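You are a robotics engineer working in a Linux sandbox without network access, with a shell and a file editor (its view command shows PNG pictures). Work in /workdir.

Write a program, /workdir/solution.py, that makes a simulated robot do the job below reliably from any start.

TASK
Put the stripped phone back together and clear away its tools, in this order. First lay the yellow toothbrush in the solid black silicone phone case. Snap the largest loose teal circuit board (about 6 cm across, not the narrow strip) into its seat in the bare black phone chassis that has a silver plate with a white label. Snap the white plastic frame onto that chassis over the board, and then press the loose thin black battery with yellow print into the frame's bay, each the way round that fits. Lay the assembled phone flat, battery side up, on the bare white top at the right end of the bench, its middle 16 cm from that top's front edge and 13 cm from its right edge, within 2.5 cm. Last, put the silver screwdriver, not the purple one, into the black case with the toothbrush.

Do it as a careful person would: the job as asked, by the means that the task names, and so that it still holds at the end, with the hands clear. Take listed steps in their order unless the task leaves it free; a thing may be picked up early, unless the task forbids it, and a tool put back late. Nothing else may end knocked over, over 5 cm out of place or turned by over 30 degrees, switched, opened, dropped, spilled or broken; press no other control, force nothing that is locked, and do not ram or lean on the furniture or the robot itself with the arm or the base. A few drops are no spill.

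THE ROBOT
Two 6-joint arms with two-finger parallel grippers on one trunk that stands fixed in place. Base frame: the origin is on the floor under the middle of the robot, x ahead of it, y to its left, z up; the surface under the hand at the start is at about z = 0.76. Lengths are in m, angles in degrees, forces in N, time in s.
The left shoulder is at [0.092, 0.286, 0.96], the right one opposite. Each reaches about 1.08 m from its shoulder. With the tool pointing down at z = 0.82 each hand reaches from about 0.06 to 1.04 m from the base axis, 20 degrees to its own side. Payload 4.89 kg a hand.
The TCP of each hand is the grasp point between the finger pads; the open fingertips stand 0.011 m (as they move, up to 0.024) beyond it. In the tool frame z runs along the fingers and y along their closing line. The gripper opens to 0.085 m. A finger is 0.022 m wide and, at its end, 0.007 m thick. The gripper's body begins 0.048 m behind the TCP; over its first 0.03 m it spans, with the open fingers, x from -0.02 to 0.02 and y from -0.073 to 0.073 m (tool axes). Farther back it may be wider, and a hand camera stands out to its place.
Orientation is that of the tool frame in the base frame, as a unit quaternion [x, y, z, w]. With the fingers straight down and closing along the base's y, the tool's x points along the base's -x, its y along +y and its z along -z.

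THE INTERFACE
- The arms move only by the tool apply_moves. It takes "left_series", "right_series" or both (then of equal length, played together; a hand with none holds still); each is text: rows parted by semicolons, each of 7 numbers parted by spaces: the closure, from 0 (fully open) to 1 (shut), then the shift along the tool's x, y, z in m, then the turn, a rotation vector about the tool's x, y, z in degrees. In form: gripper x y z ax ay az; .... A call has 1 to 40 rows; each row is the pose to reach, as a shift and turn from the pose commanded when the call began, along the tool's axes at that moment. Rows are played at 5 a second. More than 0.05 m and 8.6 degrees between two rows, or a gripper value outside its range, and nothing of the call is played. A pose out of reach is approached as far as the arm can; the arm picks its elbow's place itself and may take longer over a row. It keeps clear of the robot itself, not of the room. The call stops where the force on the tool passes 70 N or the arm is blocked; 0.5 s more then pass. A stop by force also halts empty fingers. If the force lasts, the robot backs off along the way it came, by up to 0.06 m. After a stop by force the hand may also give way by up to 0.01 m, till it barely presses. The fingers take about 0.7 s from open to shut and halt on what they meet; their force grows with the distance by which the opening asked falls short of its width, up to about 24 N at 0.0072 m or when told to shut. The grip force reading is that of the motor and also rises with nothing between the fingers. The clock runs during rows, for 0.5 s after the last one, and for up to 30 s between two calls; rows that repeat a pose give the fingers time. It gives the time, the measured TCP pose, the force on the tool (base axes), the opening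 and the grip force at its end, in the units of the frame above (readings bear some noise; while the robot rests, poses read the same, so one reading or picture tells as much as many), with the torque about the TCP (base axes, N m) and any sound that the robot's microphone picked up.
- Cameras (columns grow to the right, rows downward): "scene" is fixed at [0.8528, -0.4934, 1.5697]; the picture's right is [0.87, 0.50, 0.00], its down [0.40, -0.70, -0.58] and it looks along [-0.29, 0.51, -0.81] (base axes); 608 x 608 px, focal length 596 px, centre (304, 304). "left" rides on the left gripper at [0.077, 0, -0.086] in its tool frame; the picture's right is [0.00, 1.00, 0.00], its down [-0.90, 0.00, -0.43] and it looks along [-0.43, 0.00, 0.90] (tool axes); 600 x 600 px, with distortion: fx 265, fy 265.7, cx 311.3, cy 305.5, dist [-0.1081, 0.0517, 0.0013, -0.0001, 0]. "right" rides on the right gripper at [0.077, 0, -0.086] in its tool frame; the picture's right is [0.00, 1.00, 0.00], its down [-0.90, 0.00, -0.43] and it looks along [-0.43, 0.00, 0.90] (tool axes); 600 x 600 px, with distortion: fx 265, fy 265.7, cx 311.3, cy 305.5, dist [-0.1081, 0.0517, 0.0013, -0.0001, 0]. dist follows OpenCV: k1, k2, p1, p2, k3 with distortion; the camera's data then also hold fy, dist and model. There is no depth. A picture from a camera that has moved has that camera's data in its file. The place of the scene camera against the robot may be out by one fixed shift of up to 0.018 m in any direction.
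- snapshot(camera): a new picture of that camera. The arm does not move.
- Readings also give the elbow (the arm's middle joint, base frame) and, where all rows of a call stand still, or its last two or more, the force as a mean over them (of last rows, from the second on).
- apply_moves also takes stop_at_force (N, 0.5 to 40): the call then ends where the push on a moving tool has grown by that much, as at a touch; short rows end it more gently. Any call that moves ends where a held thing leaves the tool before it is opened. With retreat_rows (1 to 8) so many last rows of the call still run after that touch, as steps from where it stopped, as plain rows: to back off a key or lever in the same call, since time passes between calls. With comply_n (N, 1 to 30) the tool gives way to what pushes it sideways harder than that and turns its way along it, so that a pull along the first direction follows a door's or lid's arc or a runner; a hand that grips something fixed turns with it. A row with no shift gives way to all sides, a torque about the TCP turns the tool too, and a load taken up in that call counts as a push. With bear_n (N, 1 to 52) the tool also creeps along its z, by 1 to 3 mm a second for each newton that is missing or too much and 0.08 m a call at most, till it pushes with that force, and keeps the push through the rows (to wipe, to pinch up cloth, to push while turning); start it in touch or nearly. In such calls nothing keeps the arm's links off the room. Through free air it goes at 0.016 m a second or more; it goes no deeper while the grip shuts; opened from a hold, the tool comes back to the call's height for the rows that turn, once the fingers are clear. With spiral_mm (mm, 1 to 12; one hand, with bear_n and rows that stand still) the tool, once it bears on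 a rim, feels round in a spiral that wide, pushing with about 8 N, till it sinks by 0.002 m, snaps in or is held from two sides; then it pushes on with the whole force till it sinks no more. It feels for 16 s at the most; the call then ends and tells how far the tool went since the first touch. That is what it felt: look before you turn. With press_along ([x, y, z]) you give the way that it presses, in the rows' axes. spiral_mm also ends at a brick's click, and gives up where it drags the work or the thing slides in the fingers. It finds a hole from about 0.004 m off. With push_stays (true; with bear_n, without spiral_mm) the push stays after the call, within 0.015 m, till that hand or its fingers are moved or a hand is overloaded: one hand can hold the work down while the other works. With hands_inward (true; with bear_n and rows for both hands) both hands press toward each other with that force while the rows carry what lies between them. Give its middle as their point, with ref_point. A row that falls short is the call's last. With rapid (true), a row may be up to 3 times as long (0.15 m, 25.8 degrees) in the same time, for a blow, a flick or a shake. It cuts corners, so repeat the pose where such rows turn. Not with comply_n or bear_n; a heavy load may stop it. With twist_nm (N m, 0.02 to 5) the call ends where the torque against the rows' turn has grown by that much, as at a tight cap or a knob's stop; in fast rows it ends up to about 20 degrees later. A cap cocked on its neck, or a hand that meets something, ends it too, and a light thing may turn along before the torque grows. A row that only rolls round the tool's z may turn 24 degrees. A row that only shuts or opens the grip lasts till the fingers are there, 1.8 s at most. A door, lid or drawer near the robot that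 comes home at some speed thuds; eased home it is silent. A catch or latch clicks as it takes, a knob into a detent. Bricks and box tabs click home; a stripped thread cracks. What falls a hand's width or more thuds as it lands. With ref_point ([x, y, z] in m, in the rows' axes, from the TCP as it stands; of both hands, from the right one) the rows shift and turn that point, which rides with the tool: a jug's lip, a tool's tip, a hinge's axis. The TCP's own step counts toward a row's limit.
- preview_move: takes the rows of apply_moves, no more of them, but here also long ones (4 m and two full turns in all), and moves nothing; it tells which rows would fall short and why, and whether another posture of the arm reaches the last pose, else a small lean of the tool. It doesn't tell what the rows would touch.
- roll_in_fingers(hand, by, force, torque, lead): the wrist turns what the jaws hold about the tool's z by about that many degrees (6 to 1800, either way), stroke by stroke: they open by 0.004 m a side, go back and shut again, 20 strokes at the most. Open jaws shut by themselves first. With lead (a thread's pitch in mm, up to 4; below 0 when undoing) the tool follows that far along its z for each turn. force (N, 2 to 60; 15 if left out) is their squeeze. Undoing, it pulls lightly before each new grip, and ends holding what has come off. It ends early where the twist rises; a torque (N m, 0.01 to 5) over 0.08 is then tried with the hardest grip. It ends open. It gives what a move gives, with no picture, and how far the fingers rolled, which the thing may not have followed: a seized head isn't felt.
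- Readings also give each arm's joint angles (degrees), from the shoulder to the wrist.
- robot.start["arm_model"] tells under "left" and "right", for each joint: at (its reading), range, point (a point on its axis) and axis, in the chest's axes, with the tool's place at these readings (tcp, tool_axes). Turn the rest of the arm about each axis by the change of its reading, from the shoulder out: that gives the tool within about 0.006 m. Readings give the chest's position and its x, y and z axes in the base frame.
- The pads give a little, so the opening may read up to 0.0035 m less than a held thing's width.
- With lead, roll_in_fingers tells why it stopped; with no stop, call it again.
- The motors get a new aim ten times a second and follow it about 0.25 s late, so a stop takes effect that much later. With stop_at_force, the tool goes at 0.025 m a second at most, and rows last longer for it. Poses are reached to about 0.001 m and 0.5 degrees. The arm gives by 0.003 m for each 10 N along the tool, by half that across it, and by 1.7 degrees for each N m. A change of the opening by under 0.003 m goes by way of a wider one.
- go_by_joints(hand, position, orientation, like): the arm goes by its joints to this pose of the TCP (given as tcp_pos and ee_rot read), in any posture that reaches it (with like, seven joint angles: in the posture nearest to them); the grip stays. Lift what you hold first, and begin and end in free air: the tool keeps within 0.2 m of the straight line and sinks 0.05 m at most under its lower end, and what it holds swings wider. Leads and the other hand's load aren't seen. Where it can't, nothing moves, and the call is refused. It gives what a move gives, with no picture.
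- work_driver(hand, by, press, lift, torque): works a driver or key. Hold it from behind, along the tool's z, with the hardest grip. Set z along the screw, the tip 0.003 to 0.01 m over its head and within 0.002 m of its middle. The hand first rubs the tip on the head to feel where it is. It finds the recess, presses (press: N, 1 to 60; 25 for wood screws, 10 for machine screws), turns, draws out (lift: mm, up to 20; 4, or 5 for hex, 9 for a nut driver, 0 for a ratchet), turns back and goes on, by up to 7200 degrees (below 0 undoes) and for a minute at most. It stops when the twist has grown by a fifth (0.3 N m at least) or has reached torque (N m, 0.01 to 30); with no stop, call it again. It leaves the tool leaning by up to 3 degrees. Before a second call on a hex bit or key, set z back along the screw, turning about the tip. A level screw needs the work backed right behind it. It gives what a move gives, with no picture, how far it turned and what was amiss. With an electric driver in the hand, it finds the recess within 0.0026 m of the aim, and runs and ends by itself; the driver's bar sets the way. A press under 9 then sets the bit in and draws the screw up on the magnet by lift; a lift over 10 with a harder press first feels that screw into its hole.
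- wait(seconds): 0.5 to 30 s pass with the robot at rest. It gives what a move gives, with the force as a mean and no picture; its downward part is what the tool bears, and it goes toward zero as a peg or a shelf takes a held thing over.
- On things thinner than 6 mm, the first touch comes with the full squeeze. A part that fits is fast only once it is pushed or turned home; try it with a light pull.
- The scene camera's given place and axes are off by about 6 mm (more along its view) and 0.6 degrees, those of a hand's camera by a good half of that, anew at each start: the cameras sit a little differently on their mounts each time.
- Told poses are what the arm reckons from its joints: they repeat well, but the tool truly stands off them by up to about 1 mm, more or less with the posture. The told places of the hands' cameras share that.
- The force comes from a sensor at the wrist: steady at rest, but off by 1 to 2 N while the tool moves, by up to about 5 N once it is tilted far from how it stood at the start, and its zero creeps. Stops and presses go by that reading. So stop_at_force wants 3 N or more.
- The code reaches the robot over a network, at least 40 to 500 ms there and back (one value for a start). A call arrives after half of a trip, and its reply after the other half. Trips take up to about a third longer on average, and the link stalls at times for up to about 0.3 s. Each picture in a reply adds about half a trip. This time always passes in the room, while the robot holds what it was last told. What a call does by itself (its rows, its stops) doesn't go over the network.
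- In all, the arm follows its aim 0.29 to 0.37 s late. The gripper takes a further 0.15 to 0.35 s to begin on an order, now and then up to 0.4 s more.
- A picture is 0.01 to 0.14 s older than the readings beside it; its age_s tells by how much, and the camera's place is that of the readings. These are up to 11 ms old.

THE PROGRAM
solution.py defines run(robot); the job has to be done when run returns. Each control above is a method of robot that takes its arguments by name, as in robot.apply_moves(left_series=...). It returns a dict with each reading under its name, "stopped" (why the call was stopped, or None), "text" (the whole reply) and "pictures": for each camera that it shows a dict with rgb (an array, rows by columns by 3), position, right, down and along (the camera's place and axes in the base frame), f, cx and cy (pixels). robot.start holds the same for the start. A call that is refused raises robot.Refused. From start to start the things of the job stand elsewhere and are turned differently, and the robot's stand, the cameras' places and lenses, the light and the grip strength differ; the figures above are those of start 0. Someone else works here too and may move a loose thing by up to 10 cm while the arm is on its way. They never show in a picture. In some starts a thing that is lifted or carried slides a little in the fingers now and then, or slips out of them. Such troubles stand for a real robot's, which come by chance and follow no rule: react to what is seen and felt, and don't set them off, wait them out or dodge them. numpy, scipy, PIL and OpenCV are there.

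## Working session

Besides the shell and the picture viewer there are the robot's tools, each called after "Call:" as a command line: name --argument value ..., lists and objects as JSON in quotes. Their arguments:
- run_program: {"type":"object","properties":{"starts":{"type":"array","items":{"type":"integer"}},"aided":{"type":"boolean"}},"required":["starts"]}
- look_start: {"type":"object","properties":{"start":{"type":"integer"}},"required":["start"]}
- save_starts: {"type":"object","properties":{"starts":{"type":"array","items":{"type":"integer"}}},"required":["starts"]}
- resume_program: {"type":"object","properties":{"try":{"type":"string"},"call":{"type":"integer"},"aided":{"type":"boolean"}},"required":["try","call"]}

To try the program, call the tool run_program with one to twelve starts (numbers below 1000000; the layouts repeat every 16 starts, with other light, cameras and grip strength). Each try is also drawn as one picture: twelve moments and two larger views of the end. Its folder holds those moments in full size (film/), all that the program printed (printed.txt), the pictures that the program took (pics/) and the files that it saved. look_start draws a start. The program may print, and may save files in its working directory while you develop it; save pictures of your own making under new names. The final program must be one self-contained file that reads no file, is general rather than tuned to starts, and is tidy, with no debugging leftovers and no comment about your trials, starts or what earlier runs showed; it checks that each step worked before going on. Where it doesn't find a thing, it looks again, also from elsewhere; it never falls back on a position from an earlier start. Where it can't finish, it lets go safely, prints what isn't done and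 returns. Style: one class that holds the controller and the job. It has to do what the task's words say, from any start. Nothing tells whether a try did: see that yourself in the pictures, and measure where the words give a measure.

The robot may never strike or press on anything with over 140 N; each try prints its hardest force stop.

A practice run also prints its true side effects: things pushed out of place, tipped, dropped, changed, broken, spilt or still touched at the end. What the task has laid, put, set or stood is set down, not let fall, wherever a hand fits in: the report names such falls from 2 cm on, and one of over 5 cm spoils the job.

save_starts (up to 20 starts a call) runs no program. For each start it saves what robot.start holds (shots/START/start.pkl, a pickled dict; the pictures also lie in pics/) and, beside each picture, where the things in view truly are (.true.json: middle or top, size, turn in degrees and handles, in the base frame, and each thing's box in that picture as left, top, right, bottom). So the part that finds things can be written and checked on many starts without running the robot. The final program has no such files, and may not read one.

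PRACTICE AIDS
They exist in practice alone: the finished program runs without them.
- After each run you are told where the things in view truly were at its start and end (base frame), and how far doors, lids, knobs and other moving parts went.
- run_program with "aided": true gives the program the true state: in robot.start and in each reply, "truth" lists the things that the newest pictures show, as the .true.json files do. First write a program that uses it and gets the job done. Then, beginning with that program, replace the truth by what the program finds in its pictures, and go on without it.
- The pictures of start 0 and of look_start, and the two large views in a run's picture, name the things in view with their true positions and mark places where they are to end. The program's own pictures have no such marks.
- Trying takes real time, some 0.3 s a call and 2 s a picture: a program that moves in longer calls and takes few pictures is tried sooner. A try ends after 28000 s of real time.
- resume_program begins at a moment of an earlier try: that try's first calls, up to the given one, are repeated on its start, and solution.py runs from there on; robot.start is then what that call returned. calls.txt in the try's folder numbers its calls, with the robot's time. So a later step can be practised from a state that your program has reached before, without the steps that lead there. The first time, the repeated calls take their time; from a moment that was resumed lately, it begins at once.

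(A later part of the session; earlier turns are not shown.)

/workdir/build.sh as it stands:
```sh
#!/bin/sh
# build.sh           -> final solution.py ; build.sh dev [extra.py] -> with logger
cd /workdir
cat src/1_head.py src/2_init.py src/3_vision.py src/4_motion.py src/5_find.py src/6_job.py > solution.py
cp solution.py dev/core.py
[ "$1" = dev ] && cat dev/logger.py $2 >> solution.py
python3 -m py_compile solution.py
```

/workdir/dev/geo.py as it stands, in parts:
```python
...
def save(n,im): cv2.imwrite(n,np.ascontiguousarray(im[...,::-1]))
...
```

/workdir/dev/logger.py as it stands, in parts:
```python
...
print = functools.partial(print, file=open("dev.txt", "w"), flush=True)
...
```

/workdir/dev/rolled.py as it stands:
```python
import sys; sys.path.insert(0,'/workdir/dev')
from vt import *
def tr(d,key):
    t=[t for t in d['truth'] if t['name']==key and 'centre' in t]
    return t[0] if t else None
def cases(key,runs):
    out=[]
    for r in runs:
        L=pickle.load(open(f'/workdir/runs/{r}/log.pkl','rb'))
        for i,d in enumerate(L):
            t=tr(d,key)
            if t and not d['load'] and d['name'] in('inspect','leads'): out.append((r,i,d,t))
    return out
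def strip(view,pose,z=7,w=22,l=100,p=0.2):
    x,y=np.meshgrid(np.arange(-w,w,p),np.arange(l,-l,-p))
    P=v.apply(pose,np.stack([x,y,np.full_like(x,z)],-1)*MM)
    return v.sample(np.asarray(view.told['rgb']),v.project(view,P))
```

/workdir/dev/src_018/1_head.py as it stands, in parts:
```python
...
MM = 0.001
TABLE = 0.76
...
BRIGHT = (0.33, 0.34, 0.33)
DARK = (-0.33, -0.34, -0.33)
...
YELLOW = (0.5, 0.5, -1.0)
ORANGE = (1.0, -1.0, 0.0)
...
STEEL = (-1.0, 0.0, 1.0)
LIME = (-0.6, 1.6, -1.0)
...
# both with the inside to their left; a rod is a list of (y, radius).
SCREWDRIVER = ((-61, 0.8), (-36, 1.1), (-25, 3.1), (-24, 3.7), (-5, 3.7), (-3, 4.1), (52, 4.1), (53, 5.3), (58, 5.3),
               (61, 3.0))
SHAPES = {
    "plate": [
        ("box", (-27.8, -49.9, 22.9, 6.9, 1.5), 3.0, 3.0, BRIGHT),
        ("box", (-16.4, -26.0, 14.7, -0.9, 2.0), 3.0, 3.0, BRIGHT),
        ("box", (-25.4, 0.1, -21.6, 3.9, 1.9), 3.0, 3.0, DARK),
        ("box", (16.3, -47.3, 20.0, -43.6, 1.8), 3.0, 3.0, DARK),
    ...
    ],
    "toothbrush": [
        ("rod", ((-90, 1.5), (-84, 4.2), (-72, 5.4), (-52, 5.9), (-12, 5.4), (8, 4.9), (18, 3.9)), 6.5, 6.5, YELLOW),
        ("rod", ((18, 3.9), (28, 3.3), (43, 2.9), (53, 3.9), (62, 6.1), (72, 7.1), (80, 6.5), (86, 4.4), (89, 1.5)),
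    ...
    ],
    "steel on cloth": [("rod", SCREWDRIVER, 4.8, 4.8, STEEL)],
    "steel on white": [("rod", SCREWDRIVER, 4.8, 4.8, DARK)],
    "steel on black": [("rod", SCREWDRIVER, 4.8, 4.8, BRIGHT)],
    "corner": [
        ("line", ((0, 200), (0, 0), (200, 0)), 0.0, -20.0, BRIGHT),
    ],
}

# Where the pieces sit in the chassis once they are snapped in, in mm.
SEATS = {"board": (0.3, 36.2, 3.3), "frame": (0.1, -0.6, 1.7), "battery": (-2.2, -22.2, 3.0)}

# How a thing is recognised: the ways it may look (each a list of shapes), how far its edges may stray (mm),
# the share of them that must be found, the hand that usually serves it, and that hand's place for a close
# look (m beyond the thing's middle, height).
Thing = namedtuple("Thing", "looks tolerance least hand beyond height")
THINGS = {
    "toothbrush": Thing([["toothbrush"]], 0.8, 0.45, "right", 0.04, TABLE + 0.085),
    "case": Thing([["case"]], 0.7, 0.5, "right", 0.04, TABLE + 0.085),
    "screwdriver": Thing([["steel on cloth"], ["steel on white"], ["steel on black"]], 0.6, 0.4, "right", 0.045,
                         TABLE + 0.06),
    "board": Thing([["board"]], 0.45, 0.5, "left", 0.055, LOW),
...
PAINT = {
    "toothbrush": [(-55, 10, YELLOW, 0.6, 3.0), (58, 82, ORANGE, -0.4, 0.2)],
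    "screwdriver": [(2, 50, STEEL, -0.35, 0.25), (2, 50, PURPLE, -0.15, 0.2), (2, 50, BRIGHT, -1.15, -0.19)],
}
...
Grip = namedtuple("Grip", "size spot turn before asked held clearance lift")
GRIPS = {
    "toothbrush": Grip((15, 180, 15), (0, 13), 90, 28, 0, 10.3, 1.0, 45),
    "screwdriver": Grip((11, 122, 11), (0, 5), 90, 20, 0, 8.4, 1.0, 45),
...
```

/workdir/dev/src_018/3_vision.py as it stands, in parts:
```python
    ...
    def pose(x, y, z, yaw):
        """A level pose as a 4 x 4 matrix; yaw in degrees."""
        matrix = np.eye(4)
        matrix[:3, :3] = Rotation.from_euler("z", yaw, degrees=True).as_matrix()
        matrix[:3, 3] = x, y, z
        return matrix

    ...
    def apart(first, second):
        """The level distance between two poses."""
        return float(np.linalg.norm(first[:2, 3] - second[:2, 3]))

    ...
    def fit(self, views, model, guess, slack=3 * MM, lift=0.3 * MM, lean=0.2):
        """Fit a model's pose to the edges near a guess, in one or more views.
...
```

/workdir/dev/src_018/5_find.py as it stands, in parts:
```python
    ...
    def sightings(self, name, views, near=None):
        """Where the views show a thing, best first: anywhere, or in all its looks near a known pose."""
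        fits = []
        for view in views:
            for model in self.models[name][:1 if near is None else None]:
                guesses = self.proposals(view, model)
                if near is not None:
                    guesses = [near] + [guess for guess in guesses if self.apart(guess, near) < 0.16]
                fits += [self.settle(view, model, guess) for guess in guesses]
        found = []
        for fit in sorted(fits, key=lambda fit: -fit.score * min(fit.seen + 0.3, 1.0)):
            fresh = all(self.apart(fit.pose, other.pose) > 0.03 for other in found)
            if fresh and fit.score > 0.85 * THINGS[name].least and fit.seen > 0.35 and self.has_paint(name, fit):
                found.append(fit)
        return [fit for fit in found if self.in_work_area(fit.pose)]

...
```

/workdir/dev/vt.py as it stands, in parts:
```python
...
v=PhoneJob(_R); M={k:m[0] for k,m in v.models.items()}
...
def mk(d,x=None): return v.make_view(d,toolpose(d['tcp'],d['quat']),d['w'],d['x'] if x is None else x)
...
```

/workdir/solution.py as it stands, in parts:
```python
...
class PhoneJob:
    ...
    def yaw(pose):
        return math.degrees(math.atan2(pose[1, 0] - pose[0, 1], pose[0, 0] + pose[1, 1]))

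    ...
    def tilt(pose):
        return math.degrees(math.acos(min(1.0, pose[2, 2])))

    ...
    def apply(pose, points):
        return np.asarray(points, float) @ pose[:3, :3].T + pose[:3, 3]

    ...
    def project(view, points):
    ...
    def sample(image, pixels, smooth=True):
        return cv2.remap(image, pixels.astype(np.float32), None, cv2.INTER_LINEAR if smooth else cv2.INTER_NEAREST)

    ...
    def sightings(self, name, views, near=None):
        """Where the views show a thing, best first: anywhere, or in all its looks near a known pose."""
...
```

View /workdir/dev/a.png

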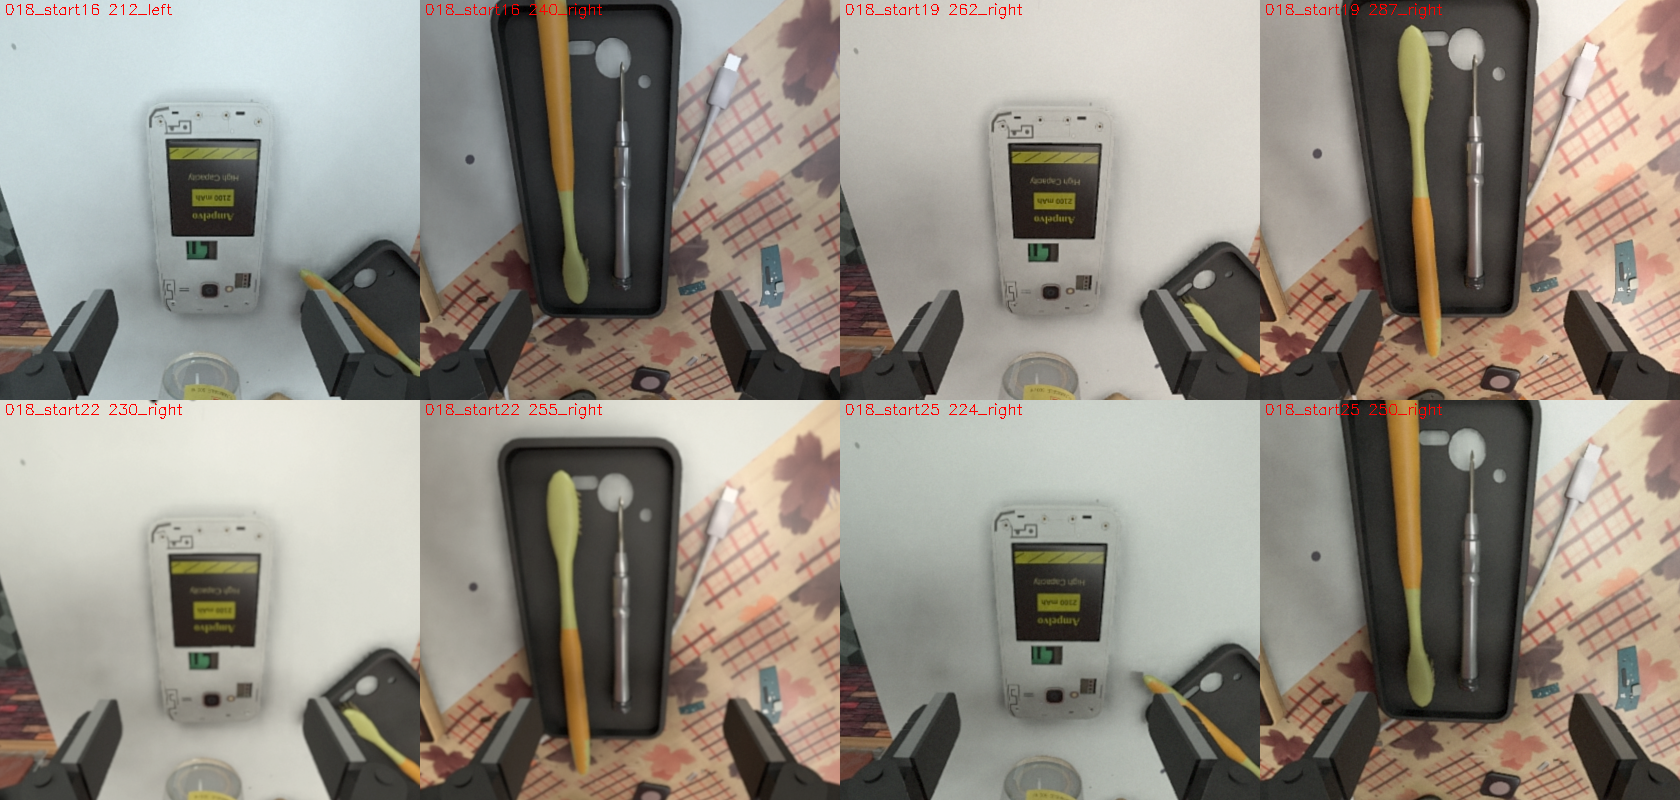

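```bash
cd /workdir && cat > dev/t4.py <<'EOF'
from rolled import *
C=cases('toothbrush',['017_start0','017_start4','017_start9','017_start11','017_start15'])
last=None; tiles=[]
for r,i,d,t in C:
    key=(r,tuple(t['centre']))
    print(r,i,d['name'],t['centre'],t['yaw'],t['tilt'],{k:t[k] for k in t if k not in('name','centre','yaw','tilt','box')} if key!=last else '')
    last=key
EOF
cd dev && python3 t4.py | cut -c1-260 | head -70
```

```text
017_start0 8 inspect [0.577, 0.11, 0.768] 57.0 0 {'size': [0.18, 0.014, 0.015], 'foot_top_z': [0.76, 0.775]}
017_start0 9 inspect [0.577, 0.11, 0.768] 57.0 0 
017_start0 13 inspect [0.666, 0.01, 0.767] 56.0 128 {'size': [0.18, 0.014, 0.015], 'foot_top_z': [0.752, 0.781]}
017_start0 14 inspect [0.666, 0.01, 0.767] 56.0 128 
017_start0 15 leads [0.666, 0.01, 0.767] 56.0 128 
017_start0 18 inspect [0.666, 0.01, 0.767] 56.0 128 
017_start0 19 leads [0.666, 0.01, 0.767] 56.0 128 
017_start4 8 inspect [0.556, -0.055, 0.768] -17.0 0 {'size': [0.18, 0.014, 0.015], 'foot_top_z': [0.76, 0.775]}
017_start4 9 inspect [0.556, -0.055, 0.768] -17.0 0 
017_start4 13 inspect [0.73, -0.096, 0.771] 31.0 8 {'size': [0.18, 0.014, 0.015], 'foot_top_z': [0.759, 0.783]}
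017_start4 14 inspect [0.73, -0.096, 0.771] 31.0 8 
017_start4 18 inspect [0.744, -0.096, 0.771] 30.0 35 {'size': [0.18, 0.014, 0.015], 'foot_top_z': [0.756, 0.785]}
017_start4 19 inspect [0.744, -0.096, 0.771] 30.0 35 
017_start4 23 inspect [0.777, -0.093, 0.768] 44.0 85 {'size': [0.18, 0.014, 0.015], 'foot_top_z': [0.758, 0.777]}
017_start4 24 inspect [0.777, -0.093, 0.768] 44.0 85 
017_start4 25 inspect [0.777, -0.093, 0.768] 44.0 85 
017_start4 26 leads [0.777, -0.093, 0.768] 44.0 85 
017_start4 29 inspect [0.777, -0.093, 0.768] 44.0 85 
017_start4 30 leads [0.777, -0.093, 0.768] 44.0 85 
017_start9 8 inspect [0.584, -0.005, 0.768] 9.0 0 {'size': [0.18, 0.014, 0.015], 'foot_top_z': [0.76, 0.775]}
017_start9 9 inspect [0.584, -0.005, 0.768] 9.0 0 
017_start9 13 inspect [0.776, -0.093, 0.767] 45.0 73 {'size': [0.18, 0.014, 0.015], 'foot_top_z': [0.758, 0.776]}
017_start9 14 inspect [0.776, -0.093, 0.767] 45.0 73 
017_start9 15 leads [0.776, -0.093, 0.767] 45.0 73 
017_start9 18 inspect [0.776, -0.093, 0.767] 45.0 73 
017_start9 19 leads [0.776, -0.093, 0.767] 45.0 73 
017_start9 20 inspect [0.776, -0.093, 0.767] 45.0 73 
017_start9 21 inspect [0.776, -0.093, 0.767] 45.0 73 
017_start9 22 inspect [0.776, -0.093, 0.767] 45.0 73 
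017_start9 33 inspect [0.776, -0.093, 0.767] 45.0 73 
017_start9 34 inspect [0.776, -0.093, 0.767] 45.0 73 
017_start9 35 leads [0.776, -0.093, 0.767] 45.0 73 
017_start9 40 inspect [0.776, -0.093, 0.767] 45.0 73 
017_start9 41 leads [0.776, -0.093, 0.767] 45.0 73 
017_start9 42 inspect [0.776, -0.093, 0.767] 45.0 73 
017_start9 43 inspect [0.776, -0.093, 0.767] 45.0 73 
017_start11 8 inspect [0.486, -0.015, 0.768] -168.0 0 {'size': [0.18, 0.014, 0.015], 'foot_top_z': [0.76, 0.775]}
017_start11 9 inspect [0.486, -0.015, 0.768] -168.0 0 
017_start11 13 inspect [0.667, -0.026, 0.766] -142.0 115 {'size': [0.18, 0.014, 0.015], 'foot_top_z': [0.754, 0.778]}
017_start11 14 inspect [0.667, -0.026, 0.766] -142.0 115 
017_start11 15 leads [0.667, -0.026, 0.766] -142.0 115 
017_start15 8 inspect [0.54, 0.108, 0.768] 14.0 0 {'size': [0.18, 0.014, 0.015], 'foot_top_z': [0.76, 0.775]}
017_start15 9 inspect [0.54, 0.108, 0.768] 14.0 0 
017_start15 13 inspect [0.755, -0.117, 0.773] 44.0 62 {'size': [0.18, 0.014, 0.015], 'foot_top_z': [0.756, 0.79]}
017_start15 14 inspect [0.755, -0.117, 0.773] 44.0 62 
017_start15 15 leads [0.755, -0.117, 0.773] 44.0 62 
017_start15 16 inspect [0.755, -0.117, 0.773] 44.0 62 
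017_start15 20 inspect [0.772, -0.132, 0.773] 41.0 171 {'size': [0.18, 0.014, 0.015], 'foot_top_z': [0.764, 0.782]}
017_start15 21 inspect [0.772, -0.132, 0.773] 41.0 171 
017_start15 22 leads [0.772, -0.132, 0.773] 41.0 171 
017_start15 25 inspect [0.772, -0.132, 0.773] 41.0 171 
017_start15 26 leads [0.772, -0.132, 0.773] 41.0 171 
```

```bash
cd /workdir/dev && cat > t5.py <<'EOF'
from rolled import *
C=cases('toothbrush',['017_start0','017_start4','017_start9','017_start11','017_start15'])
sel={('017_start0',9),('017_start0',13),('017_start0',14),('017_start4',14),('017_start4',19),('017_start4',24),('017_start9',13),('017_start9',18),('017_start11',13),('017_start11',14),('017_start15',13),('017_start15',16),('017_start15',20),('017_start15',21)}
tiles=[]
for r,i,d,t in C:
    if (r,i) in sel:
        view=mk(d); pose=v.pose(*t['centre'][:2],TABLE,t['yaw']-90)
        s=gam(strip(view,pose,z=(t['centre'][2]-TABLE)*1000,w=14,p=0.25),0.8)
        tiles.append(cv2.putText(np.ascontiguousarray(s),'%s %d t%d'%(r[9:],i,t['tilt']),(2,12),0,0.45,(0,0,255),1))
save('/workdir/dev/a.png',hs(tiles))
EOF
python3 t5.py
```

```text
(no output)
```

View /workdir/dev/a.png

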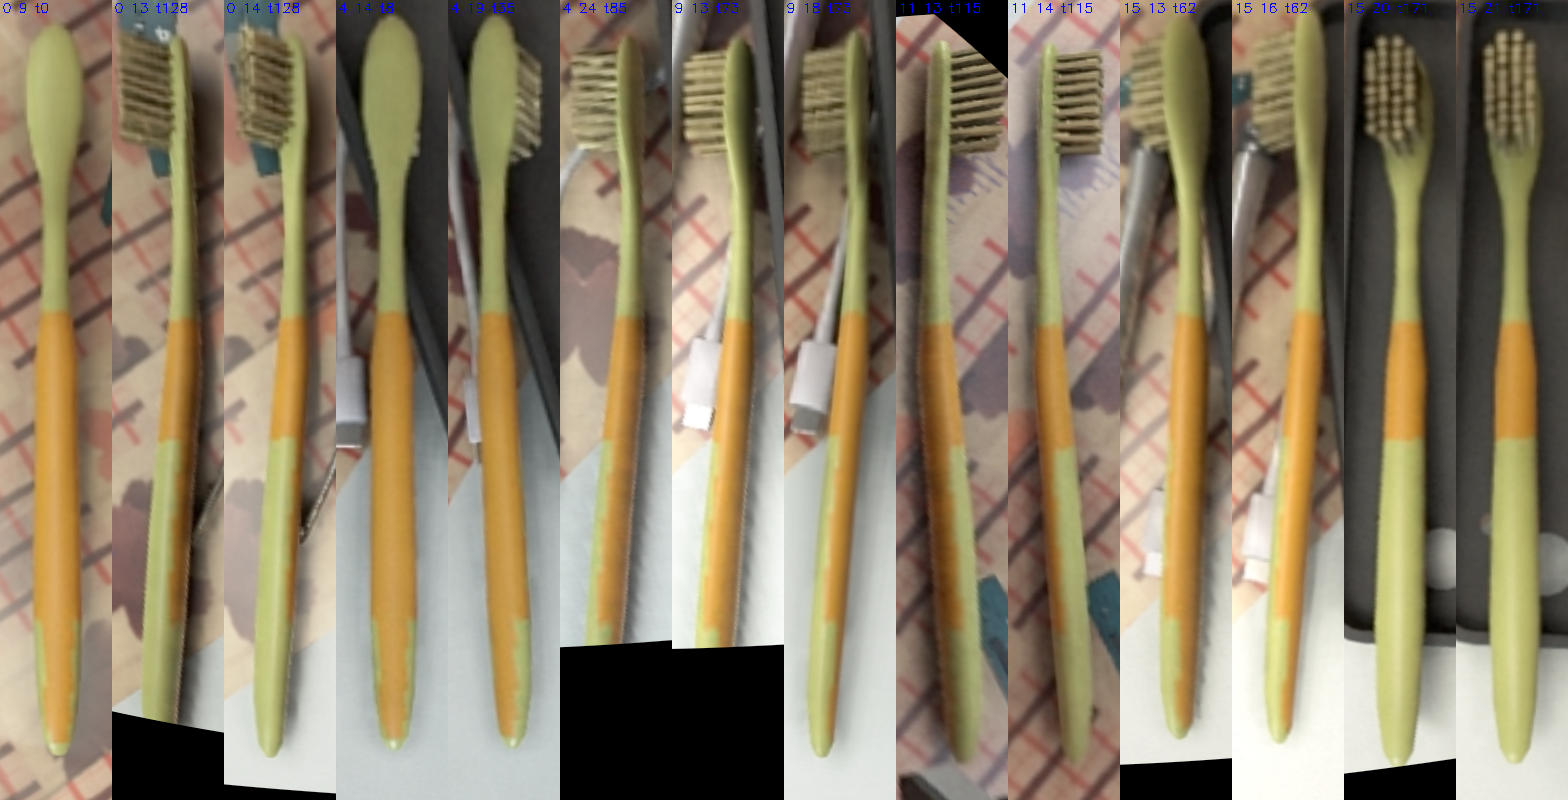

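```bash
cd /workdir && python3 - <<'EOF'
import re
p='src/1_head.py'; s=open(p).read()
old=s[s.index('    "toothbrush": [\n'):s.index('    "steel on cloth"')]
new='''    "handle": [
        ("rod", ((-90, 1.5), (-84, 4.2), (-72, 5.4), (-52, 5.9), (-12, 5.4), (8, 4.9), (18, 3.9)), 6.5, 6.5, YELLOW),
        ("line", ((4.0, 18.3), (-4.0, 18.3)), 12.0, 12.0, ORANGE),
    ],
    "head": [
        ("rod", ((18, 3.9), (28, 3.3), (43, 2.9), (53, 3.9), (62, 6.1), (72, 7.1), (80, 6.5), (86, 4.4), (89, 1.5)),
         12.0, 12.0, YELLOW),
    ],
    "handle on edge": [
        ("rod", ((-90, 1.2), (-84, 2.9), (-60, 3.8), (-10, 3.8), (18, 3.4), (36, 2.7)), 6.0, 6.0, YELLOW),
        ("line", ((3.0, 18.3), (-3.0, 18.3)), 8.0, 8.0, ORANGE),
    ],
'''
s=s.replace(old,new)
s=s.replace('''"toothbrush": Thing([["toothbrush"]], 0.8, 0.45, "right", 0.04, TABLE + 0.085),''','''"toothbrush": Thing([["handle", "head"], ["handle"], ["handle on edge"]], 0.8, 0.45, "right", 0.04, TABLE + 0.085),''')
s=s.replace('''[(-55, 10, YELLOW, 0.6, 3.0), (58, 82, ORANGE, -0.4, 0.2)]''','''[(-6, 13, YELLOW, 0.6, 3.0), (-6, 13, ORANGE, 0.2, 0.7), (23, 38, LIME, 0.12, 1.0)]''')
open(p,'w').write(s)
EOF
cp solution.py dev/final_018.py; ./build.sh && cd dev && cat > t6.py <<'EOF'
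from rolled import *
import glob,os
runs=sys.argv[1:] or ['017_start0','017_start4','017_start9','017_start11','017_start15']
C=cases('toothbrush',runs)
v.in_work_area=lambda p:True
def paints(f):
    out=[]
    for start,end,weights,least,most in PAINT['toothbrush']:
        white = np.percentile(f.view.rgb[f.view.free > 0][::7].mean(1), 90) + 12.0
        pixels = v.project(f.view, v.apply(f.pose, np.linspace((0, start, 8), (0, end, 8), 25) * MM))[None]
        out.append(np.median(np.log((v.sample(f.view.rgb, pixels)[0] + 12.0) / white) @ weights))
    return np.round(out,2)
for r,i,d,t in C:
    view=mk(d); pose=v.pose(*t['centre'][:2],TABLE,t['yaw']-90)
    near=d['known'].get('toothbrush',pose)
    if np.linalg.norm(d['tcp'][:2]-pose[:2,3])>0.12: continue
    t0=time.time(); F=v.sightings('toothbrush',[view],near)
    def one(f):
        e=(np.linalg.inv(pose)@f.pose); k=[m is f.model for m in v.models['toothbrush']].index(True)
        return 'look %d d %.1f %.1f z %.1f yaw %.1f tilt %.1f seen %.2f score %.2f %s'%(k,*(e[:3,3]*1000),v.yaw(e),v.tilt(f.pose),f.seen,f.score,paints(f))
    print(r[9:],i,d['name'],'t%d'%t['tilt'],'%.1fs'%(time.time()-t0),' | '.join(one(f) for f in F[:2]))
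EOF
python3 t6.py
```

```text
0 9 inspect t0 1.3s look 1 d -0.2 2.3 z 0.0 yaw 0.5 tilt 0.0 seen 1.00 score 0.91 [0.84 0.31 0.52]
0 13 inspect t128 1.3s look 1 d 2.0 0.5 z -0.0 yaw -2.9 tilt 0.0 seen 0.90 score 0.55 [0.82 0.31 0.5 ]
0 14 inspect t128 1.3s look 2 d 2.6 1.0 z 3.5 yaw -2.8 tilt 2.7 seen 1.00 score 0.71 [0.91 0.32 0.52]
0 15 leads t128 1.3s look 1 d 1.8 2.8 z -0.0 yaw -3.5 tilt 0.0 seen 1.00 score 0.55 [0.95 0.32 0.5 ]
0 18 inspect t128 1.4s look 2 d 2.4 1.5 z 2.1 yaw -3.1 tilt 0.8 seen 1.00 score 0.56 [0.93 0.33 0.54]
0 19 leads t128 1.3s look 1 d 2.1 2.3 z -0.0 yaw -3.5 tilt 0.0 seen 1.00 score 0.64 [0.94 0.32 0.49]
4 9 inspect t0 1.4s look 1 d 0.4 1.9 z 0.0 yaw 0.2 tilt 0.0 seen 1.00 score 0.80 [0.95 0.33 0.51] | look 2 d -1.3 -53.9 z 0.0 yaw 179.6 tilt 0.0 seen 1.00 score 0.45 [0.74 0.29 0.54]
4 13 inspect t8 1.4s look 1 d -2.4 0.3 z -0.0 yaw 2.8 tilt 0.0 seen 0.72 score 0.92 [0.77 0.29 0.46]
4 14 inspect t8 1.4s look 1 d 0.2 3.2 z 0.0 yaw 0.3 tilt 0.0 seen 1.00 score 0.88 [0.95 0.33 0.52] | look 1 d 1.1 -55.9 z 0.0 yaw -178.4 tilt 0.0 seen 1.00 score 0.55 [0.88 0.3  0.41]
4 18 inspect t35 1.5s look 2 d -1.8 -31.7 z 0.0 yaw -177.1 tilt 0.0 seen 0.99 score 0.47 [0.98 0.31 0.63] | look 0 d -2.3 0.9 z -0.0 yaw 2.0 tilt 0.0 seen 0.88 score 0.45 [0.85 0.31 0.5 ]
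4 19 inspect t35 1.7s look 1 d -1.7 3.2 z -0.0 yaw 2.7 tilt 0.0 seen 1.00 score 0.84 [0.95 0.33 0.52] | look 1 d 0.2 -37.5 z -0.0 yaw -178.5 tilt 0.0 seen 1.00 score 0.44 [0.88 0.3  0.6 ]
4 23 inspect t85 1.3s look 2 d 1.7 2.3 z 3.2 yaw -4.3 tilt 3.1 seen 0.95 score 0.92 [0.96 0.33 0.52]
4 24 inspect t85 1.3s look 2 d 1.5 2.5 z 2.4 yaw -3.8 tilt 2.4 seen 0.78 score 0.80 [0.87 0.32 0.5 ] | look 2 d -1.2 -29.0 z -1.1 yaw 176.9 tilt 0.7 seen 0.95 score 0.59 [0.95 0.34 0.52]
4 25 inspect t85 1.3s look 2 d 1.7 2.5 z 3.2 yaw -4.2 tilt 2.4 seen 1.00 score 0.91 [1.02 0.35 0.51]
4 26 leads t85 1.2s look 2 d 2.7 3.5 z 0.0 yaw -5.5 tilt 0.0 seen 1.00 score 0.83 [1.04 0.34 0.48]
4 29 inspect t85 1.2s look 2 d 1.7 2.5 z 3.1 yaw -4.9 tilt 2.1 seen 1.00 score 0.83 [1.01 0.34 0.52]
4 30 leads t85 1.2s look 2 d 2.3 2.1 z 2.8 yaw -5.8 tilt 2.0 seen 1.00 score 0.87 [1.06 0.36 0.46]
9 9 inspect t0 1.3s look 1 d 0.6 1.3 z 0.0 yaw -0.0 tilt 0.0 seen 1.00 score 0.83 [0.97 0.34 0.54]
9 13 inspect t73 1.3s look 2 d 1.5 2.0 z 2.3 yaw -3.6 tilt 1.7 seen 0.78 score 0.70 [0.86 0.32 0.47] | look 1 d -1.6 -36.6 z -0.0 yaw 174.0 tilt 0.0 seen 1.00 score 0.50 [1.01 0.33 0.  ]
9 14 inspect t73 1.3s look 2 d 1.5 1.9 z 3.6 yaw -5.1 tilt 2.1 seen 1.00 score 0.78 [0.96 0.33 0.52] | look 2 d -0.9 -35.0 z 0.0 yaw 175.9 tilt 0.0 seen 1.00 score 0.56 [1.04 0.34 0.55]
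9 15 leads t73 1.3s look 2 d 2.6 2.6 z 0.0 yaw -5.8 tilt 0.0 seen 1.00 score 0.70 [0.97 0.34 0.49]
9 18 inspect t73 1.3s look 2 d 1.5 2.0 z 3.9 yaw -4.5 tilt 1.9 seen 1.00 score 0.78 [0.94 0.33 0.51] | look 2 d -1.0 -37.2 z 0.0 yaw 176.1 tilt 0.0 seen 1.00 score 0.64 [1.06 0.34 0.56]
9 19 leads t73 1.2s look 2 d 1.1 1.5 z 3.5 yaw -5.3 tilt 2.4 seen 1.00 score 0.75 [0.93 0.33 0.48] | look 2 d -0.6 -30.3 z 0.0 yaw 175.6 tilt 0.0 seen 1.00 score 0.54 [0.9  0.27 0.51]
9 20 inspect t73 1.5s look 2 d 1.3 2.0 z 3.8 yaw -4.5 tilt 1.7 seen 1.00 score 0.80 [0.93 0.33 0.5 ] | look 2 d -1.3 -36.9 z 0.0 yaw 176.0 tilt 0.0 seen 1.00 score 0.63 [1.08 0.34 0.55]
9 21 inspect t73 1.6s look 2 d 1.1 1.3 z 4.9 yaw -4.4 tilt 1.7 seen 1.00 score 0.84 [0.91 0.33 0.5 ] | look 2 d -2.0 -45.2 z 0.0 yaw 175.9 tilt 0.0 seen 1.00 score 0.62 [1.05 0.34 0.53]
9 22 inspect t73 1.2s look 2 d 1.1 1.7 z 4.3 yaw -4.4 tilt 1.9 seen 1.00 score 0.80 [0.95 0.33 0.49] | look 2 d -1.3 -36.8 z 0.0 yaw 176.0 tilt 0.0 seen 1.00 score 0.61 [1.06 0.35 0.55]
9 33 inspect t73 1.7s look 2 d 1.3 2.1 z 3.7 yaw -4.6 tilt 1.7 seen 1.00 score 0.83 [0.96 0.33 0.52] | look 2 d -1.4 -37.1 z 0.0 yaw 175.9 tilt 0.0 seen 1.00 score 0.64 [1.05 0.34 0.55]
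9 34 inspect t73 1.3s look 2 d 1.2 1.0 z 5.1 yaw -4.4 tilt 1.4 seen 1.00 score 0.87 [0.92 0.34 0.5 ] | look 2 d -2.6 -49.8 z 4.0 yaw 175.8 tilt 2.3 seen 1.00 score 0.68 [0.89 0.28 0.51]
9 35 leads t73 1.3s look 2 d 0.9 1.3 z 3.4 yaw -5.0 tilt 2.3 seen 1.00 score 0.74 [0.91 0.32 0.49] | look 2 d -1.9 -36.2 z 2.9 yaw 175.9 tilt 2.6 seen 1.00 score 0.64 [0.86 0.27 0.49]
9 40 inspect t73 1.3s look 2 d 1.5 2.1 z 3.7 yaw -4.5 tilt 1.7 seen 1.00 score 0.81 [0.94 0.33 0.51] | look 2 d -1.2 -37.1 z 0.0 yaw 176.0 tilt 0.0 seen 1.00 score 0.67 [1.06 0.34 0.55]
9 41 leads t73 1.3s look 2 d 2.3 3.1 z 0.0 yaw -5.5 tilt 0.0 seen 1.00 score 0.70 [0.97 0.34 0.48] | look 2 d -0.5 -29.6 z 0.0 yaw 175.7 tilt 0.0 seen 1.00 score 0.56 [0.92 0.28 0.51]
9 42 inspect t73 1.3s look 2 d 1.1 1.3 z 4.9 yaw -4.4 tilt 1.7 seen 1.00 score 0.84 [0.91 0.34 0.49] | look 2 d -2.0 -43.9 z 0.0 yaw 175.9 tilt 0.0 seen 1.00 score 0.61 [1.07 0.35 0.55]
9 43 inspect t73 1.3s look 2 d 1.5 2.0 z 3.8 yaw -4.5 tilt 1.7 seen 1.00 score 0.84 [0.93 0.33 0.5 ] | look 2 d -1.1 -37.1 z 0.0 yaw 176.0 tilt 0.0 seen 1.00 score 0.66 [1.06 0.34 0.55]
11 9 inspect t0 1.3s look 0 d 0.9 0.9 z -0.0 yaw -0.5 tilt 0.0 seen 1.00 score 0.75 [0.85 0.36 0.42] | look 1 d -0.0 -51.7 z -0.0 yaw 179.9 tilt 0.0 seen 1.00 score 0.61 [1.   0.43 0.52]
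11 13 inspect t115 1.3s look 2 d -1.7 -21.3 z -0.0 yaw -177.3 tilt 0.0 seen 1.00 score 0.56 [0.73 0.2  0.54] | look 1 d -2.5 12.8 z -0.0 yaw 3.7 tilt 0.0 seen 1.00 score 0.43 [0.8  0.31 0.41]
11 14 inspect t115 1.3s look 2 d -2.5 0.7 z 0.0 yaw 3.9 tilt 0.0 seen 1.00 score 0.86 [0.87 0.33 0.45]
11 15 leads t115 1.3s look 1 d -2.5 1.1 z -0.0 yaw 3.7 tilt 0.0 seen 1.00 score 0.70 [0.92 0.33 0.46]
15 9 inspect t0 1.3s look 1 d 0.7 3.1 z -0.0 yaw -0.3 tilt 0.0 seen 1.00 score 0.82 [0.86 0.33 0.53]
15 13 inspect t62 1.3s look 1 d 1.2 3.3 z -0.0 yaw -1.8 tilt 0.0 seen 1.00 score 0.67 [1.03 0.37 0.54] | look 1 d -0.9 -46.8 z -0.0 yaw 179.0 tilt 0.0 seen 1.00 score 0.48 [1.   0.34 0.55]
15 14 inspect t62 1.2s look 2 d 4.0 5.6 z 0.0 yaw -5.3 tilt 0.0 seen 1.00 score 0.61 [0.98 0.36 0.55] | look 2 d 1.3 -37.2 z 0.0 yaw 176.1 tilt 0.0 seen 1.00 score 0.55 [1.13 0.36 0.55]
15 15 leads t62 1.2s look 2 d 6.0 5.1 z 0.0 yaw -6.6 tilt 0.0 seen 1.00 score 0.65 [0.98 0.35 0.49] | look 1 d 2.0 -29.0 z -0.0 yaw 175.5 tilt 0.0 seen 1.00 score 0.47 [0.94 0.31 0.53]
15 16 inspect t62 1.2s look 2 d 3.3 3.9 z 4.7 yaw -3.9 tilt 2.4 seen 1.00 score 0.68 [0.99 0.36 0.55] | look 2 d 1.0 -37.2 z 0.0 yaw 176.6 tilt 0.0 seen 1.00 score 0.58 [1.14 0.36 0.56]
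15 20 inspect t171 1.2s look 1 d 1.1 0.0 z 3.3 yaw -1.0 tilt 3.6 seen 0.98 score 0.84 [1.04 0.36 0.57]
15 21 inspect t171 1.2s look 1 d 1.5 -3.8 z 0.0 yaw -0.4 tilt 0.0 seen 1.00 score 0.68 [1.13 0.37 0.58]
15 22 leads t171 1.2s look 1 d 1.9 -0.6 z 2.7 yaw 0.0 tilt 1.8 seen 1.00 score 0.72 [1.15 0.37 0.52]
15 25 inspect t171 1.2s look 1 d 1.0 1.0 z 0.0 yaw -0.6 tilt 0.0 seen 1.00 score 0.75 [1.13 0.38 0.55]
15 26 leads t171 1.2s look 1 d 0.3 -0.4 z 3.0 yaw 0.9 tilt 1.8 seen 1.00 score 0.79 [1.03 0.35 0.51]
```

```bash
cd /workdir && python3 - <<'EOF'
p='src/1_head.py'; s=open(p).read()
s=s.replace('''SCREWDRIVER = ((-61, 0.8), (-36, 1.1), (-25, 3.1), (-24, 3.7), (-5, 3.7), (-3, 4.1), (52, 4.1), (53, 5.3), (58, 5.3),
               (61, 3.0))
''','''FLANK = np.array(((0.8, -61), (1.1, -36), (3.1, -25), (3.7, -24), (3.7, -5), (4.1, -3), (4.1, 52), (5.3, 53),
                  (5.3, 58), (3.0, 61), (0.0, 61)))
''')
old=s[s.index('    "steel on cloth"'):s.index('    "corner": [')]
new='''    "corner": [
'''
s=s.replace(old,'')
s=s.replace('''        ("line", ((0, 200), (0, 0), (200, 0)), 0.0, -20.0, BRIGHT),
    ],
}
''','''        ("line", ((0, 200), (0, 0), (200, 0)), 0.0, -20.0, BRIGHT),
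    ],
}

# The screwdriver's two flanks, against the cloth, the white top or the black case.
for ground, contrast in (("cloth", STEEL), ("white", DARK), ("black", BRIGHT)):
    SHAPES["left on " + ground] = [("line", FLANK[::-1] * (-1, 1), 4.8, 4.8, contrast)]
    SHAPES["right on " + ground] = [("line", FLANK, 4.8, 4.8, contrast)]
GROUNDS = (("cloth", "cloth"), ("white", "white"), ("black", "black"), ("cloth", "black"), ("black", "cloth"))
''')
s=s.replace('''    "screwdriver": Thing([["steel on cloth"], ["steel on white"], ["steel on black"]], 0.6, 0.4, "right", 0.045,
                         TABLE + 0.06),''','''    "screwdriver": Thing([["left on " + left, "right on " + right] for left, right in GROUNDS], 0.6, 0.4, "right",
                         0.045, TABLE + 0.06),''')
s=s.replace('''"toothbrush": Grip((15, 180, 15), (0, 13), 90, 28, 0, 10.3, 1.0, 45),''','''"toothbrush": Grip((15, 180, 15), (0, 13), 90, 28, 0, 9.0, 1.0, 45),''')
open(p,'w').write(s)
p='src/5_find.py'; s=open(p).read()
s=s.replace('''key=lambda fit: -fit.score * min(fit.seen + 0.3, 1.0)):''','''key=lambda fit: -fit.score * min(fit.seen + 0.3, 1.0) * len(fit.model.xy) ** 0.6):''')
open(p,'w').write(s)
EOF
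./build.sh && cd dev && cat > t7.py <<'EOF'
from rolled import *
import glob,os
runs=sys.argv[1:]
C=cases('silver screwdriver',runs)
v.in_work_area=lambda p:True
for r,i,d,t in C:
    view=mk(d); pose=v.pose(*t['centre'][:2],TABLE,t['yaw'])
    near=d['known'].get('screwdriver')
    if near is None or np.linalg.norm(d['tcp'][:2]-pose[:2,3])>0.09 or v.apart(near,pose)>0.06 or i<50: continue
    t0=time.time(); F=v.sightings('screwdriver',[view],near)
    def one(f):
        e=(np.linalg.inv(pose)@f.pose); k=[m is f.model for m in v.models['screwdriver']].index(True)
        return 'look %d d %.1f %.1f z %.1f yaw %.1f tilt %.1f seen %.2f score %.2f'%(k,*(e[:3,3]*1000),v.yaw(e),v.tilt(f.pose),f.seen,f.score)
    print(r,i,d['name'],'%.1fs'%(time.time()-t0),' | '.join(one(f) for f in F[:3]))
EOF
(python3 t7.py $(cd ../runs; ls -d 017_* 014_*) > /tmp/t7.txt &  python3 t6.py $(cd ../runs; ls -d 014_* 015_*) | cut -c1-170; wait; cat /tmp/t7.txt)
```

```text
1 21 inspect t0 1.8s look 0 d -0.7 1.1 z 0.3 yaw -0.6 tilt 1.3 seen 1.00 score 0.70 [0.68 0.3  0.42] | look 1 d -2.1 -52.3 z 0.0 yaw 178.4 tilt 0.0 seen 1.00 score 0.51 [
1 33 inspect t2 1.9s look 0 d -0.5 1.6 z 7.4 yaw -0.6 tilt 0.0 seen 0.95 score 0.76 [0.77 0.34 0.45]
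1 34 inspect t2 1.5s look 0 d -1.1 4.6 z 0.0 yaw -0.2 tilt 0.0 seen 1.00 score 0.73 [0.81 0.34 0.42]
10 9 inspect t0 1.4s look 0 d 1.5 1.4 z 2.0 yaw 0.1 tilt 0.7 seen 1.00 score 0.88 [0.98 0.33 0.53] | look 2 d -0.1 -50.9 z 0.0 yaw -180.0 tilt 0.0 seen 1.00 score 0.49 [0
10 23 inspect t4 1.3s look 0 d -0.9 -1.5 z -0.0 yaw 0.4 tilt 0.0 seen 1.00 score 0.72 [1.07 0.33 0.53] | look 1 d -0.6 -63.5 z -0.0 yaw 179.8 tilt 0.0 seen 1.00 score 0.6
10 24 inspect t4 1.5s look 0 d 0.4 1.2 z -1.7 yaw -0.0 tilt 4.6 seen 1.00 score 0.82 [1.01 0.3  0.48] | look 1 d 0.6 -60.0 z -0.0 yaw 179.8 tilt 0.0 seen 1.00 score 0.70 
10 57 inspect t4 2.1s look 0 d -0.4 -1.8 z -0.0 yaw 0.3 tilt 0.0 seen 1.00 score 0.72 [1.1  0.34 0.53] | look 1 d 0.0 -63.0 z -0.0 yaw 179.9 tilt 0.0 seen 1.00 score 0.71
10 58 inspect t4 1.3s look 0 d -6.4 -46.1 z -0.0 yaw -178.0 tilt 0.0 seen 0.71 score 0.53 [1.14 0.33 0.66] | look 0 d -6.3 -1.3 z 0.0 yaw -1.8 tilt 0.0 seen 0.82 score 0.
10 61 inspect t4 1.3s look 0 d -0.4 2.9 z -1.7 yaw -0.7 tilt 4.6 seen 1.00 score 0.70 [1.04 0.32 0.52] | look 1 d -0.3 -62.9 z -0.0 yaw 179.9 tilt 0.0 seen 1.00 score 0.6
10 62 inspect t4 1.3s look 0 d -1.0 1.8 z 3.1 yaw -1.3 tilt 5.1 seen 1.00 score 0.77 [1.08 0.32 0.54] | look 0 d -1.3 -58.6 z -0.0 yaw -179.2 tilt 0.0 seen 0.91 score 0.5
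12 9 inspect t0 1.3s look 0 d 0.2 1.2 z -1.9 yaw -0.6 tilt 1.4 seen 1.00 score 0.91 [0.86 0.38 0.46] | look 2 d 1.6 -33.2 z 0.0 yaw -179.1 tilt 0.0 seen 1.00 score 0.45 [
12 18 inspect t4 1.3s look 0 d -0.6 1.3 z -1.0 yaw -1.1 tilt 3.8 seen 1.00 score 0.75 [0.89 0.34 0.46] | look 0 d -1.2 -58.8 z -0.0 yaw 179.6 tilt 0.0 seen 0.91 score 0.5
12 19 inspect t4 1.3s look 0 d -0.5 0.8 z -0.2 yaw -0.9 tilt 4.0 seen 1.00 score 0.83 [0.89 0.34 0.45] | look 0 d -1.1 -58.4 z -0.0 yaw 179.4 tilt 0.0 seen 0.94 score 0.5
12 53 inspect t4 1.3s look 0 d -0.6 1.1 z -0.4 yaw -1.1 tilt 4.5 seen 1.00 score 0.80 [0.91 0.35 0.46] | look 1 d -1.2 -59.3 z -0.0 yaw 179.4 tilt 0.0 seen 1.00 score 0.6
12 54 inspect t4 1.4s look 0 d -4.0 0.5 z -0.2 yaw -3.7 tilt 3.9 seen 0.78 score 0.41 [1.07 0.35 0.4 ] | look 2 d -11.4 -47.6 z 0.0 yaw 179.8 tilt 0.0 seen 0.65 score 0.4
12 57 inspect t4 1.2s look 0 d -0.7 1.3 z -0.4 yaw -0.5 tilt 5.8 seen 1.00 score 0.81 [0.89 0.35 0.45] | look 1 d -0.5 -59.2 z -0.0 yaw -179.8 tilt 0.0 seen 1.00 score 0.
12 58 inspect t4 1.3s look 0 d -1.4 1.5 z 2.0 yaw -1.3 tilt 6.8 seen 1.00 score 0.79 [0.92 0.35 0.47] | look 0 d -1.4 -65.0 z -0.0 yaw -179.9 tilt 0.0 seen 0.75 score 0.6
13 9 inspect t0 1.3s look 0 d -0.1 0.6 z -0.0 yaw 0.3 tilt 0.0 seen 1.00 score 0.86 [0.8  0.36 0.46]
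13 19 inspect t2 1.2s look 0 d 0.6 1.6 z 6.9 yaw -0.3 tilt 1.9 seen 0.98 score 0.78 [0.76 0.33 0.47]
13 20 inspect t2 1.3s look 0 d -0.1 -0.5 z 7.5 yaw -0.0 tilt 0.0 seen 1.00 score 0.72 [0.81 0.35 0.47]
13 55 inspect t2 1.2s look 0 d 0.6 1.7 z 6.7 yaw -0.2 tilt 2.5 seen 0.98 score 0.82 [0.75 0.33 0.46]
13 56 inspect t2 1.2s look 0 d 2.5 0.9 z 9.2 yaw -3.6 tilt 1.8 seen 0.73 score 0.68 [0.91 0.39 0.49] | look 0 d 6.1 -48.4 z -0.0 yaw 176.3 tilt 0.0 seen 0.73 score 0.53 [
13 59 inspect t2 1.3s look 0 d 1.2 2.8 z 0.0 yaw -0.1 tilt 0.0 seen 1.00 score 0.71 [0.83 0.35 0.49] | look 1 d 1.1 -65.6 z 0.0 yaw 180.0 tilt 0.0 seen 1.00 score 0.61 [0
13 60 inspect t2 1.3s look 1 d 1.1 1.9 z 7.5 yaw -0.5 tilt 0.0 seen 0.83 score 0.94 [0.84 0.35 0.5 ]
14 9 inspect t0 1.2s look 0 d 0.9 2.5 z 0.0 yaw 0.6 tilt 0.0 seen 1.00 score 0.71 [0.8  0.29 0.51]
14 23 inspect t2 1.3s look 0 d 0.8 3.2 z 2.3 yaw 0.8 tilt 1.2 seen 0.98 score 0.82 [0.75 0.29 0.5 ]
14 24 inspect t2 1.2s look 0 d -0.0 5.3 z 0.0 yaw 0.8 tilt 0.0 seen 1.00 score 0.82 [0.84 0.31 0.51] | look 1 d 0.7 -60.5 z 0.0 yaw -179.3 tilt 0.0 seen 1.00 score 0.56 [
14 62 inspect t2 1.3s look 0 d 0.6 3.2 z 2.5 yaw 0.8 tilt 1.2 seen 0.98 score 0.81 [0.76 0.29 0.5 ]
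14 63 inspect t2 1.2s look 1 d 7.1 3.0 z 3.7 yaw -4.6 tilt 4.1 seen 0.89 score 0.81 [0.99 0.35 0.54] | look 0 d 7.0 -41.5 z 0.0 yaw 176.3 tilt 0.0 seen 0.70 score 0.52 [0
14 66 inspect t2 1.3s look 0 d 1.0 3.0 z 2.1 yaw 0.2 tilt 1.4 seen 0.99 score 0.84 [0.76 0.29 0.49]
14 67 inspect t2 1.7s look 0 d 2.9 4.1 z 0.0 yaw -0.4 tilt 0.0 seen 0.90 score 0.83 [0.81 0.3  0.5 ]
5 9 inspect t0 1.7s look 0 d 1.0 1.4 z 0.0 yaw 1.4 tilt 0.0 seen 1.00 score 0.78 [0.87 0.29 0.58]
5 19 inspect t2 1.3s look 0 d 1.2 3.0 z -0.0 yaw -0.6 tilt 0.0 seen 1.00 score 0.81 [0.95 0.29 0.59] | look 1 d 0.2 -65.4 z 0.0 yaw 179.4 tilt 0.0 seen 1.00 score 0.57 [0
5 20 inspect t2 1.3s look 0 d -0.1 -3.0 z 3.6 yaw 0.1 tilt 2.2 seen 1.00 score 0.79 [0.94 0.29 0.58] | look 1 d 0.4 -56.8 z -0.0 yaw -178.9 tilt 0.0 seen 1.00 score 0.59 
5 62 inspect t2 1.2s look 0 d 1.3 3.2 z -0.0 yaw -0.6 tilt 0.0 seen 1.00 score 0.82 [0.95 0.29 0.58] | look 1 d 0.4 -63.6 z 0.0 yaw 179.7 tilt 0.0 seen 1.00 score 0.60 [0
5 63 inspect t2 1.2s look 0 d 6.1 -48.2 z -0.0 yaw 176.7 tilt 0.0 seen 0.75 score 0.55 [0.97 0.29 0.59] | look 1 d 6.4 2.2 z 3.8 yaw -4.7 tilt 3.4 seen 1.00 score 0.73 [1
5 66 inspect t2 1.2s look 0 d 1.5 3.8 z -0.0 yaw -0.9 tilt 0.0 seen 1.00 score 0.79 [0.95 0.29 0.59] | look 1 d 0.3 -64.9 z -0.0 yaw 179.2 tilt 0.0 seen 1.00 score 0.60 [
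5 67 inspect t2 1.3s look 0 d 2.2 4.0 z -0.0 yaw -0.6 tilt 0.0 seen 0.92 score 0.84 [0.96 0.29 0.59]
0 16 inspect t0 1.3s look 0 d -1.0 0.5 z -0.0 yaw -0.1 tilt 0.0 seen 0.73 score 0.81 [0.76 0.27 0.52]
014_start10 61 inspect 2.3s look 2 d -2.1 8.0 z -0.0 yaw 8.2 tilt 0.0 seen 1.00 score 0.59
014_start10 62 inspect 1.8s look 2 d -1.9 9.9 z -0.0 yaw 7.8 tilt 0.0 seen 1.00 score 0.64
014_start12 57 inspect 1.8s look 2 d -1.7 9.2 z -0.0 yaw 7.3 tilt 0.0 seen 1.00 score 0.67
014_start12 58 inspect 1.9s look 2 d -1.5 10.7 z 1.1 yaw 6.9 tilt 2.0 seen 1.00 score 0.69
014_start13 59 inspect 2.9s look 2 d -1.4 20.4 z -0.0 yaw 4.6 tilt 0.0 seen 1.00 score 0.56 | look 4 d -31.1 26.5 z -0.0 yaw -177.3 tilt 0.0 seen 1.00 score 0.35
014_start13 60 inspect 1.9s look 2 d -0.2 9.7 z 1.0 yaw 2.3 tilt 1.5 seen 1.00 score 0.71
014_start14 66 inspect 2.2s look 2 d -1.3 8.8 z -0.0 yaw 7.6 tilt 0.0 seen 1.00 score 0.63 | look 4 d -31.7 15.7 z 0.0 yaw -174.1 tilt 0.0 seen 1.00 score 0.37
014_start14 67 inspect 1.9s look 2 d -0.7 9.8 z -0.0 yaw 7.3 tilt 0.0 seen 1.00 score 0.65
014_start5 66 inspect 2.3s look 2 d -1.3 7.9 z -0.0 yaw 7.0 tilt 0.0 seen 1.00 score 0.64
014_start5 67 inspect 2.6s look 2 d -1.1 8.4 z -0.0 yaw 6.5 tilt 0.0 seen 1.00 score 0.56
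017_start3 69 inspect 2.8s look 0 d -3.2 -34.4 z -0.0 yaw 175.0 tilt 0.0 seen 0.90 score 0.43
017_start3 70 inspect 1.9s look 0 d -2.1 -19.9 z -0.0 yaw 174.8 tilt 0.0 seen 1.00 score 0.49
017_start3 73 inspect 1.8s look 3 d 2.3 -6.7 z -0.0 yaw -167.1 tilt 0.0 seen 1.00 score 0.50 | look 0 d 10.2 -39.6 z -0.0 yaw 14.9 tilt 0.0 seen 0.89 score 0.38
017_start3 74 inspect 1.8s look 0 d 0.0 -4.7 z -0.0 yaw -164.7 tilt 0.0 seen 1.00 score 0.54 | look 0 d 10.3 -43.4 z -0.0 yaw -167.7 tilt 0.0 seen 1.00 score 0.36
017_start3 75 inspect 1.8s look 3 d 4.7 -20.4 z -0.0 yaw -165.9 tilt 0.0 seen 1.00 score 0.50
017_start3 78 inspect 1.9s look 3 d -1.1 35.1 z -0.0 yaw -0.0 tilt 0.0 seen 1.00 score 0.37
017_start3 79 inspect 1.8s look 3 d -0.0 8.1 z -0.0 yaw -1.3 tilt 0.0 seen 1.00 score 0.56
017_start3 80 leads 1.6s look 1 d 45.1 -134.2 z 0.0 yaw -50.1 tilt 0.0 seen 1.00 score 0.63 | look 3 d 1.1 6.8 z -0.0 yaw -3.1 tilt 0.0 seen 1.00 score 0.46
017_start3 84 inspect 1.8s look 3 d 0.2 8.1 z -0.0 yaw -1.5 tilt 0.0 seen 1.00 score 0.53
017_start3 85 leads 1.6s look 1 d 46.3 -133.4 z 0.0 yaw -50.2 tilt 0.0 seen 1.00 score 0.66 | look 3 d 1.0 5.7 z -0.0 yaw -3.1 tilt 0.0 seen 1.00 score 0.48 | look 4 d 2.7 41.2 z 0.1 yaw 173.0 tilt 0.0 seen 1.00 score 0.38
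017_start3 87 inspect 1.8s look 3 d 0.1 8.6 z -0.0 yaw -1.5 tilt 0.0 seen 1.00 score 0.50
```

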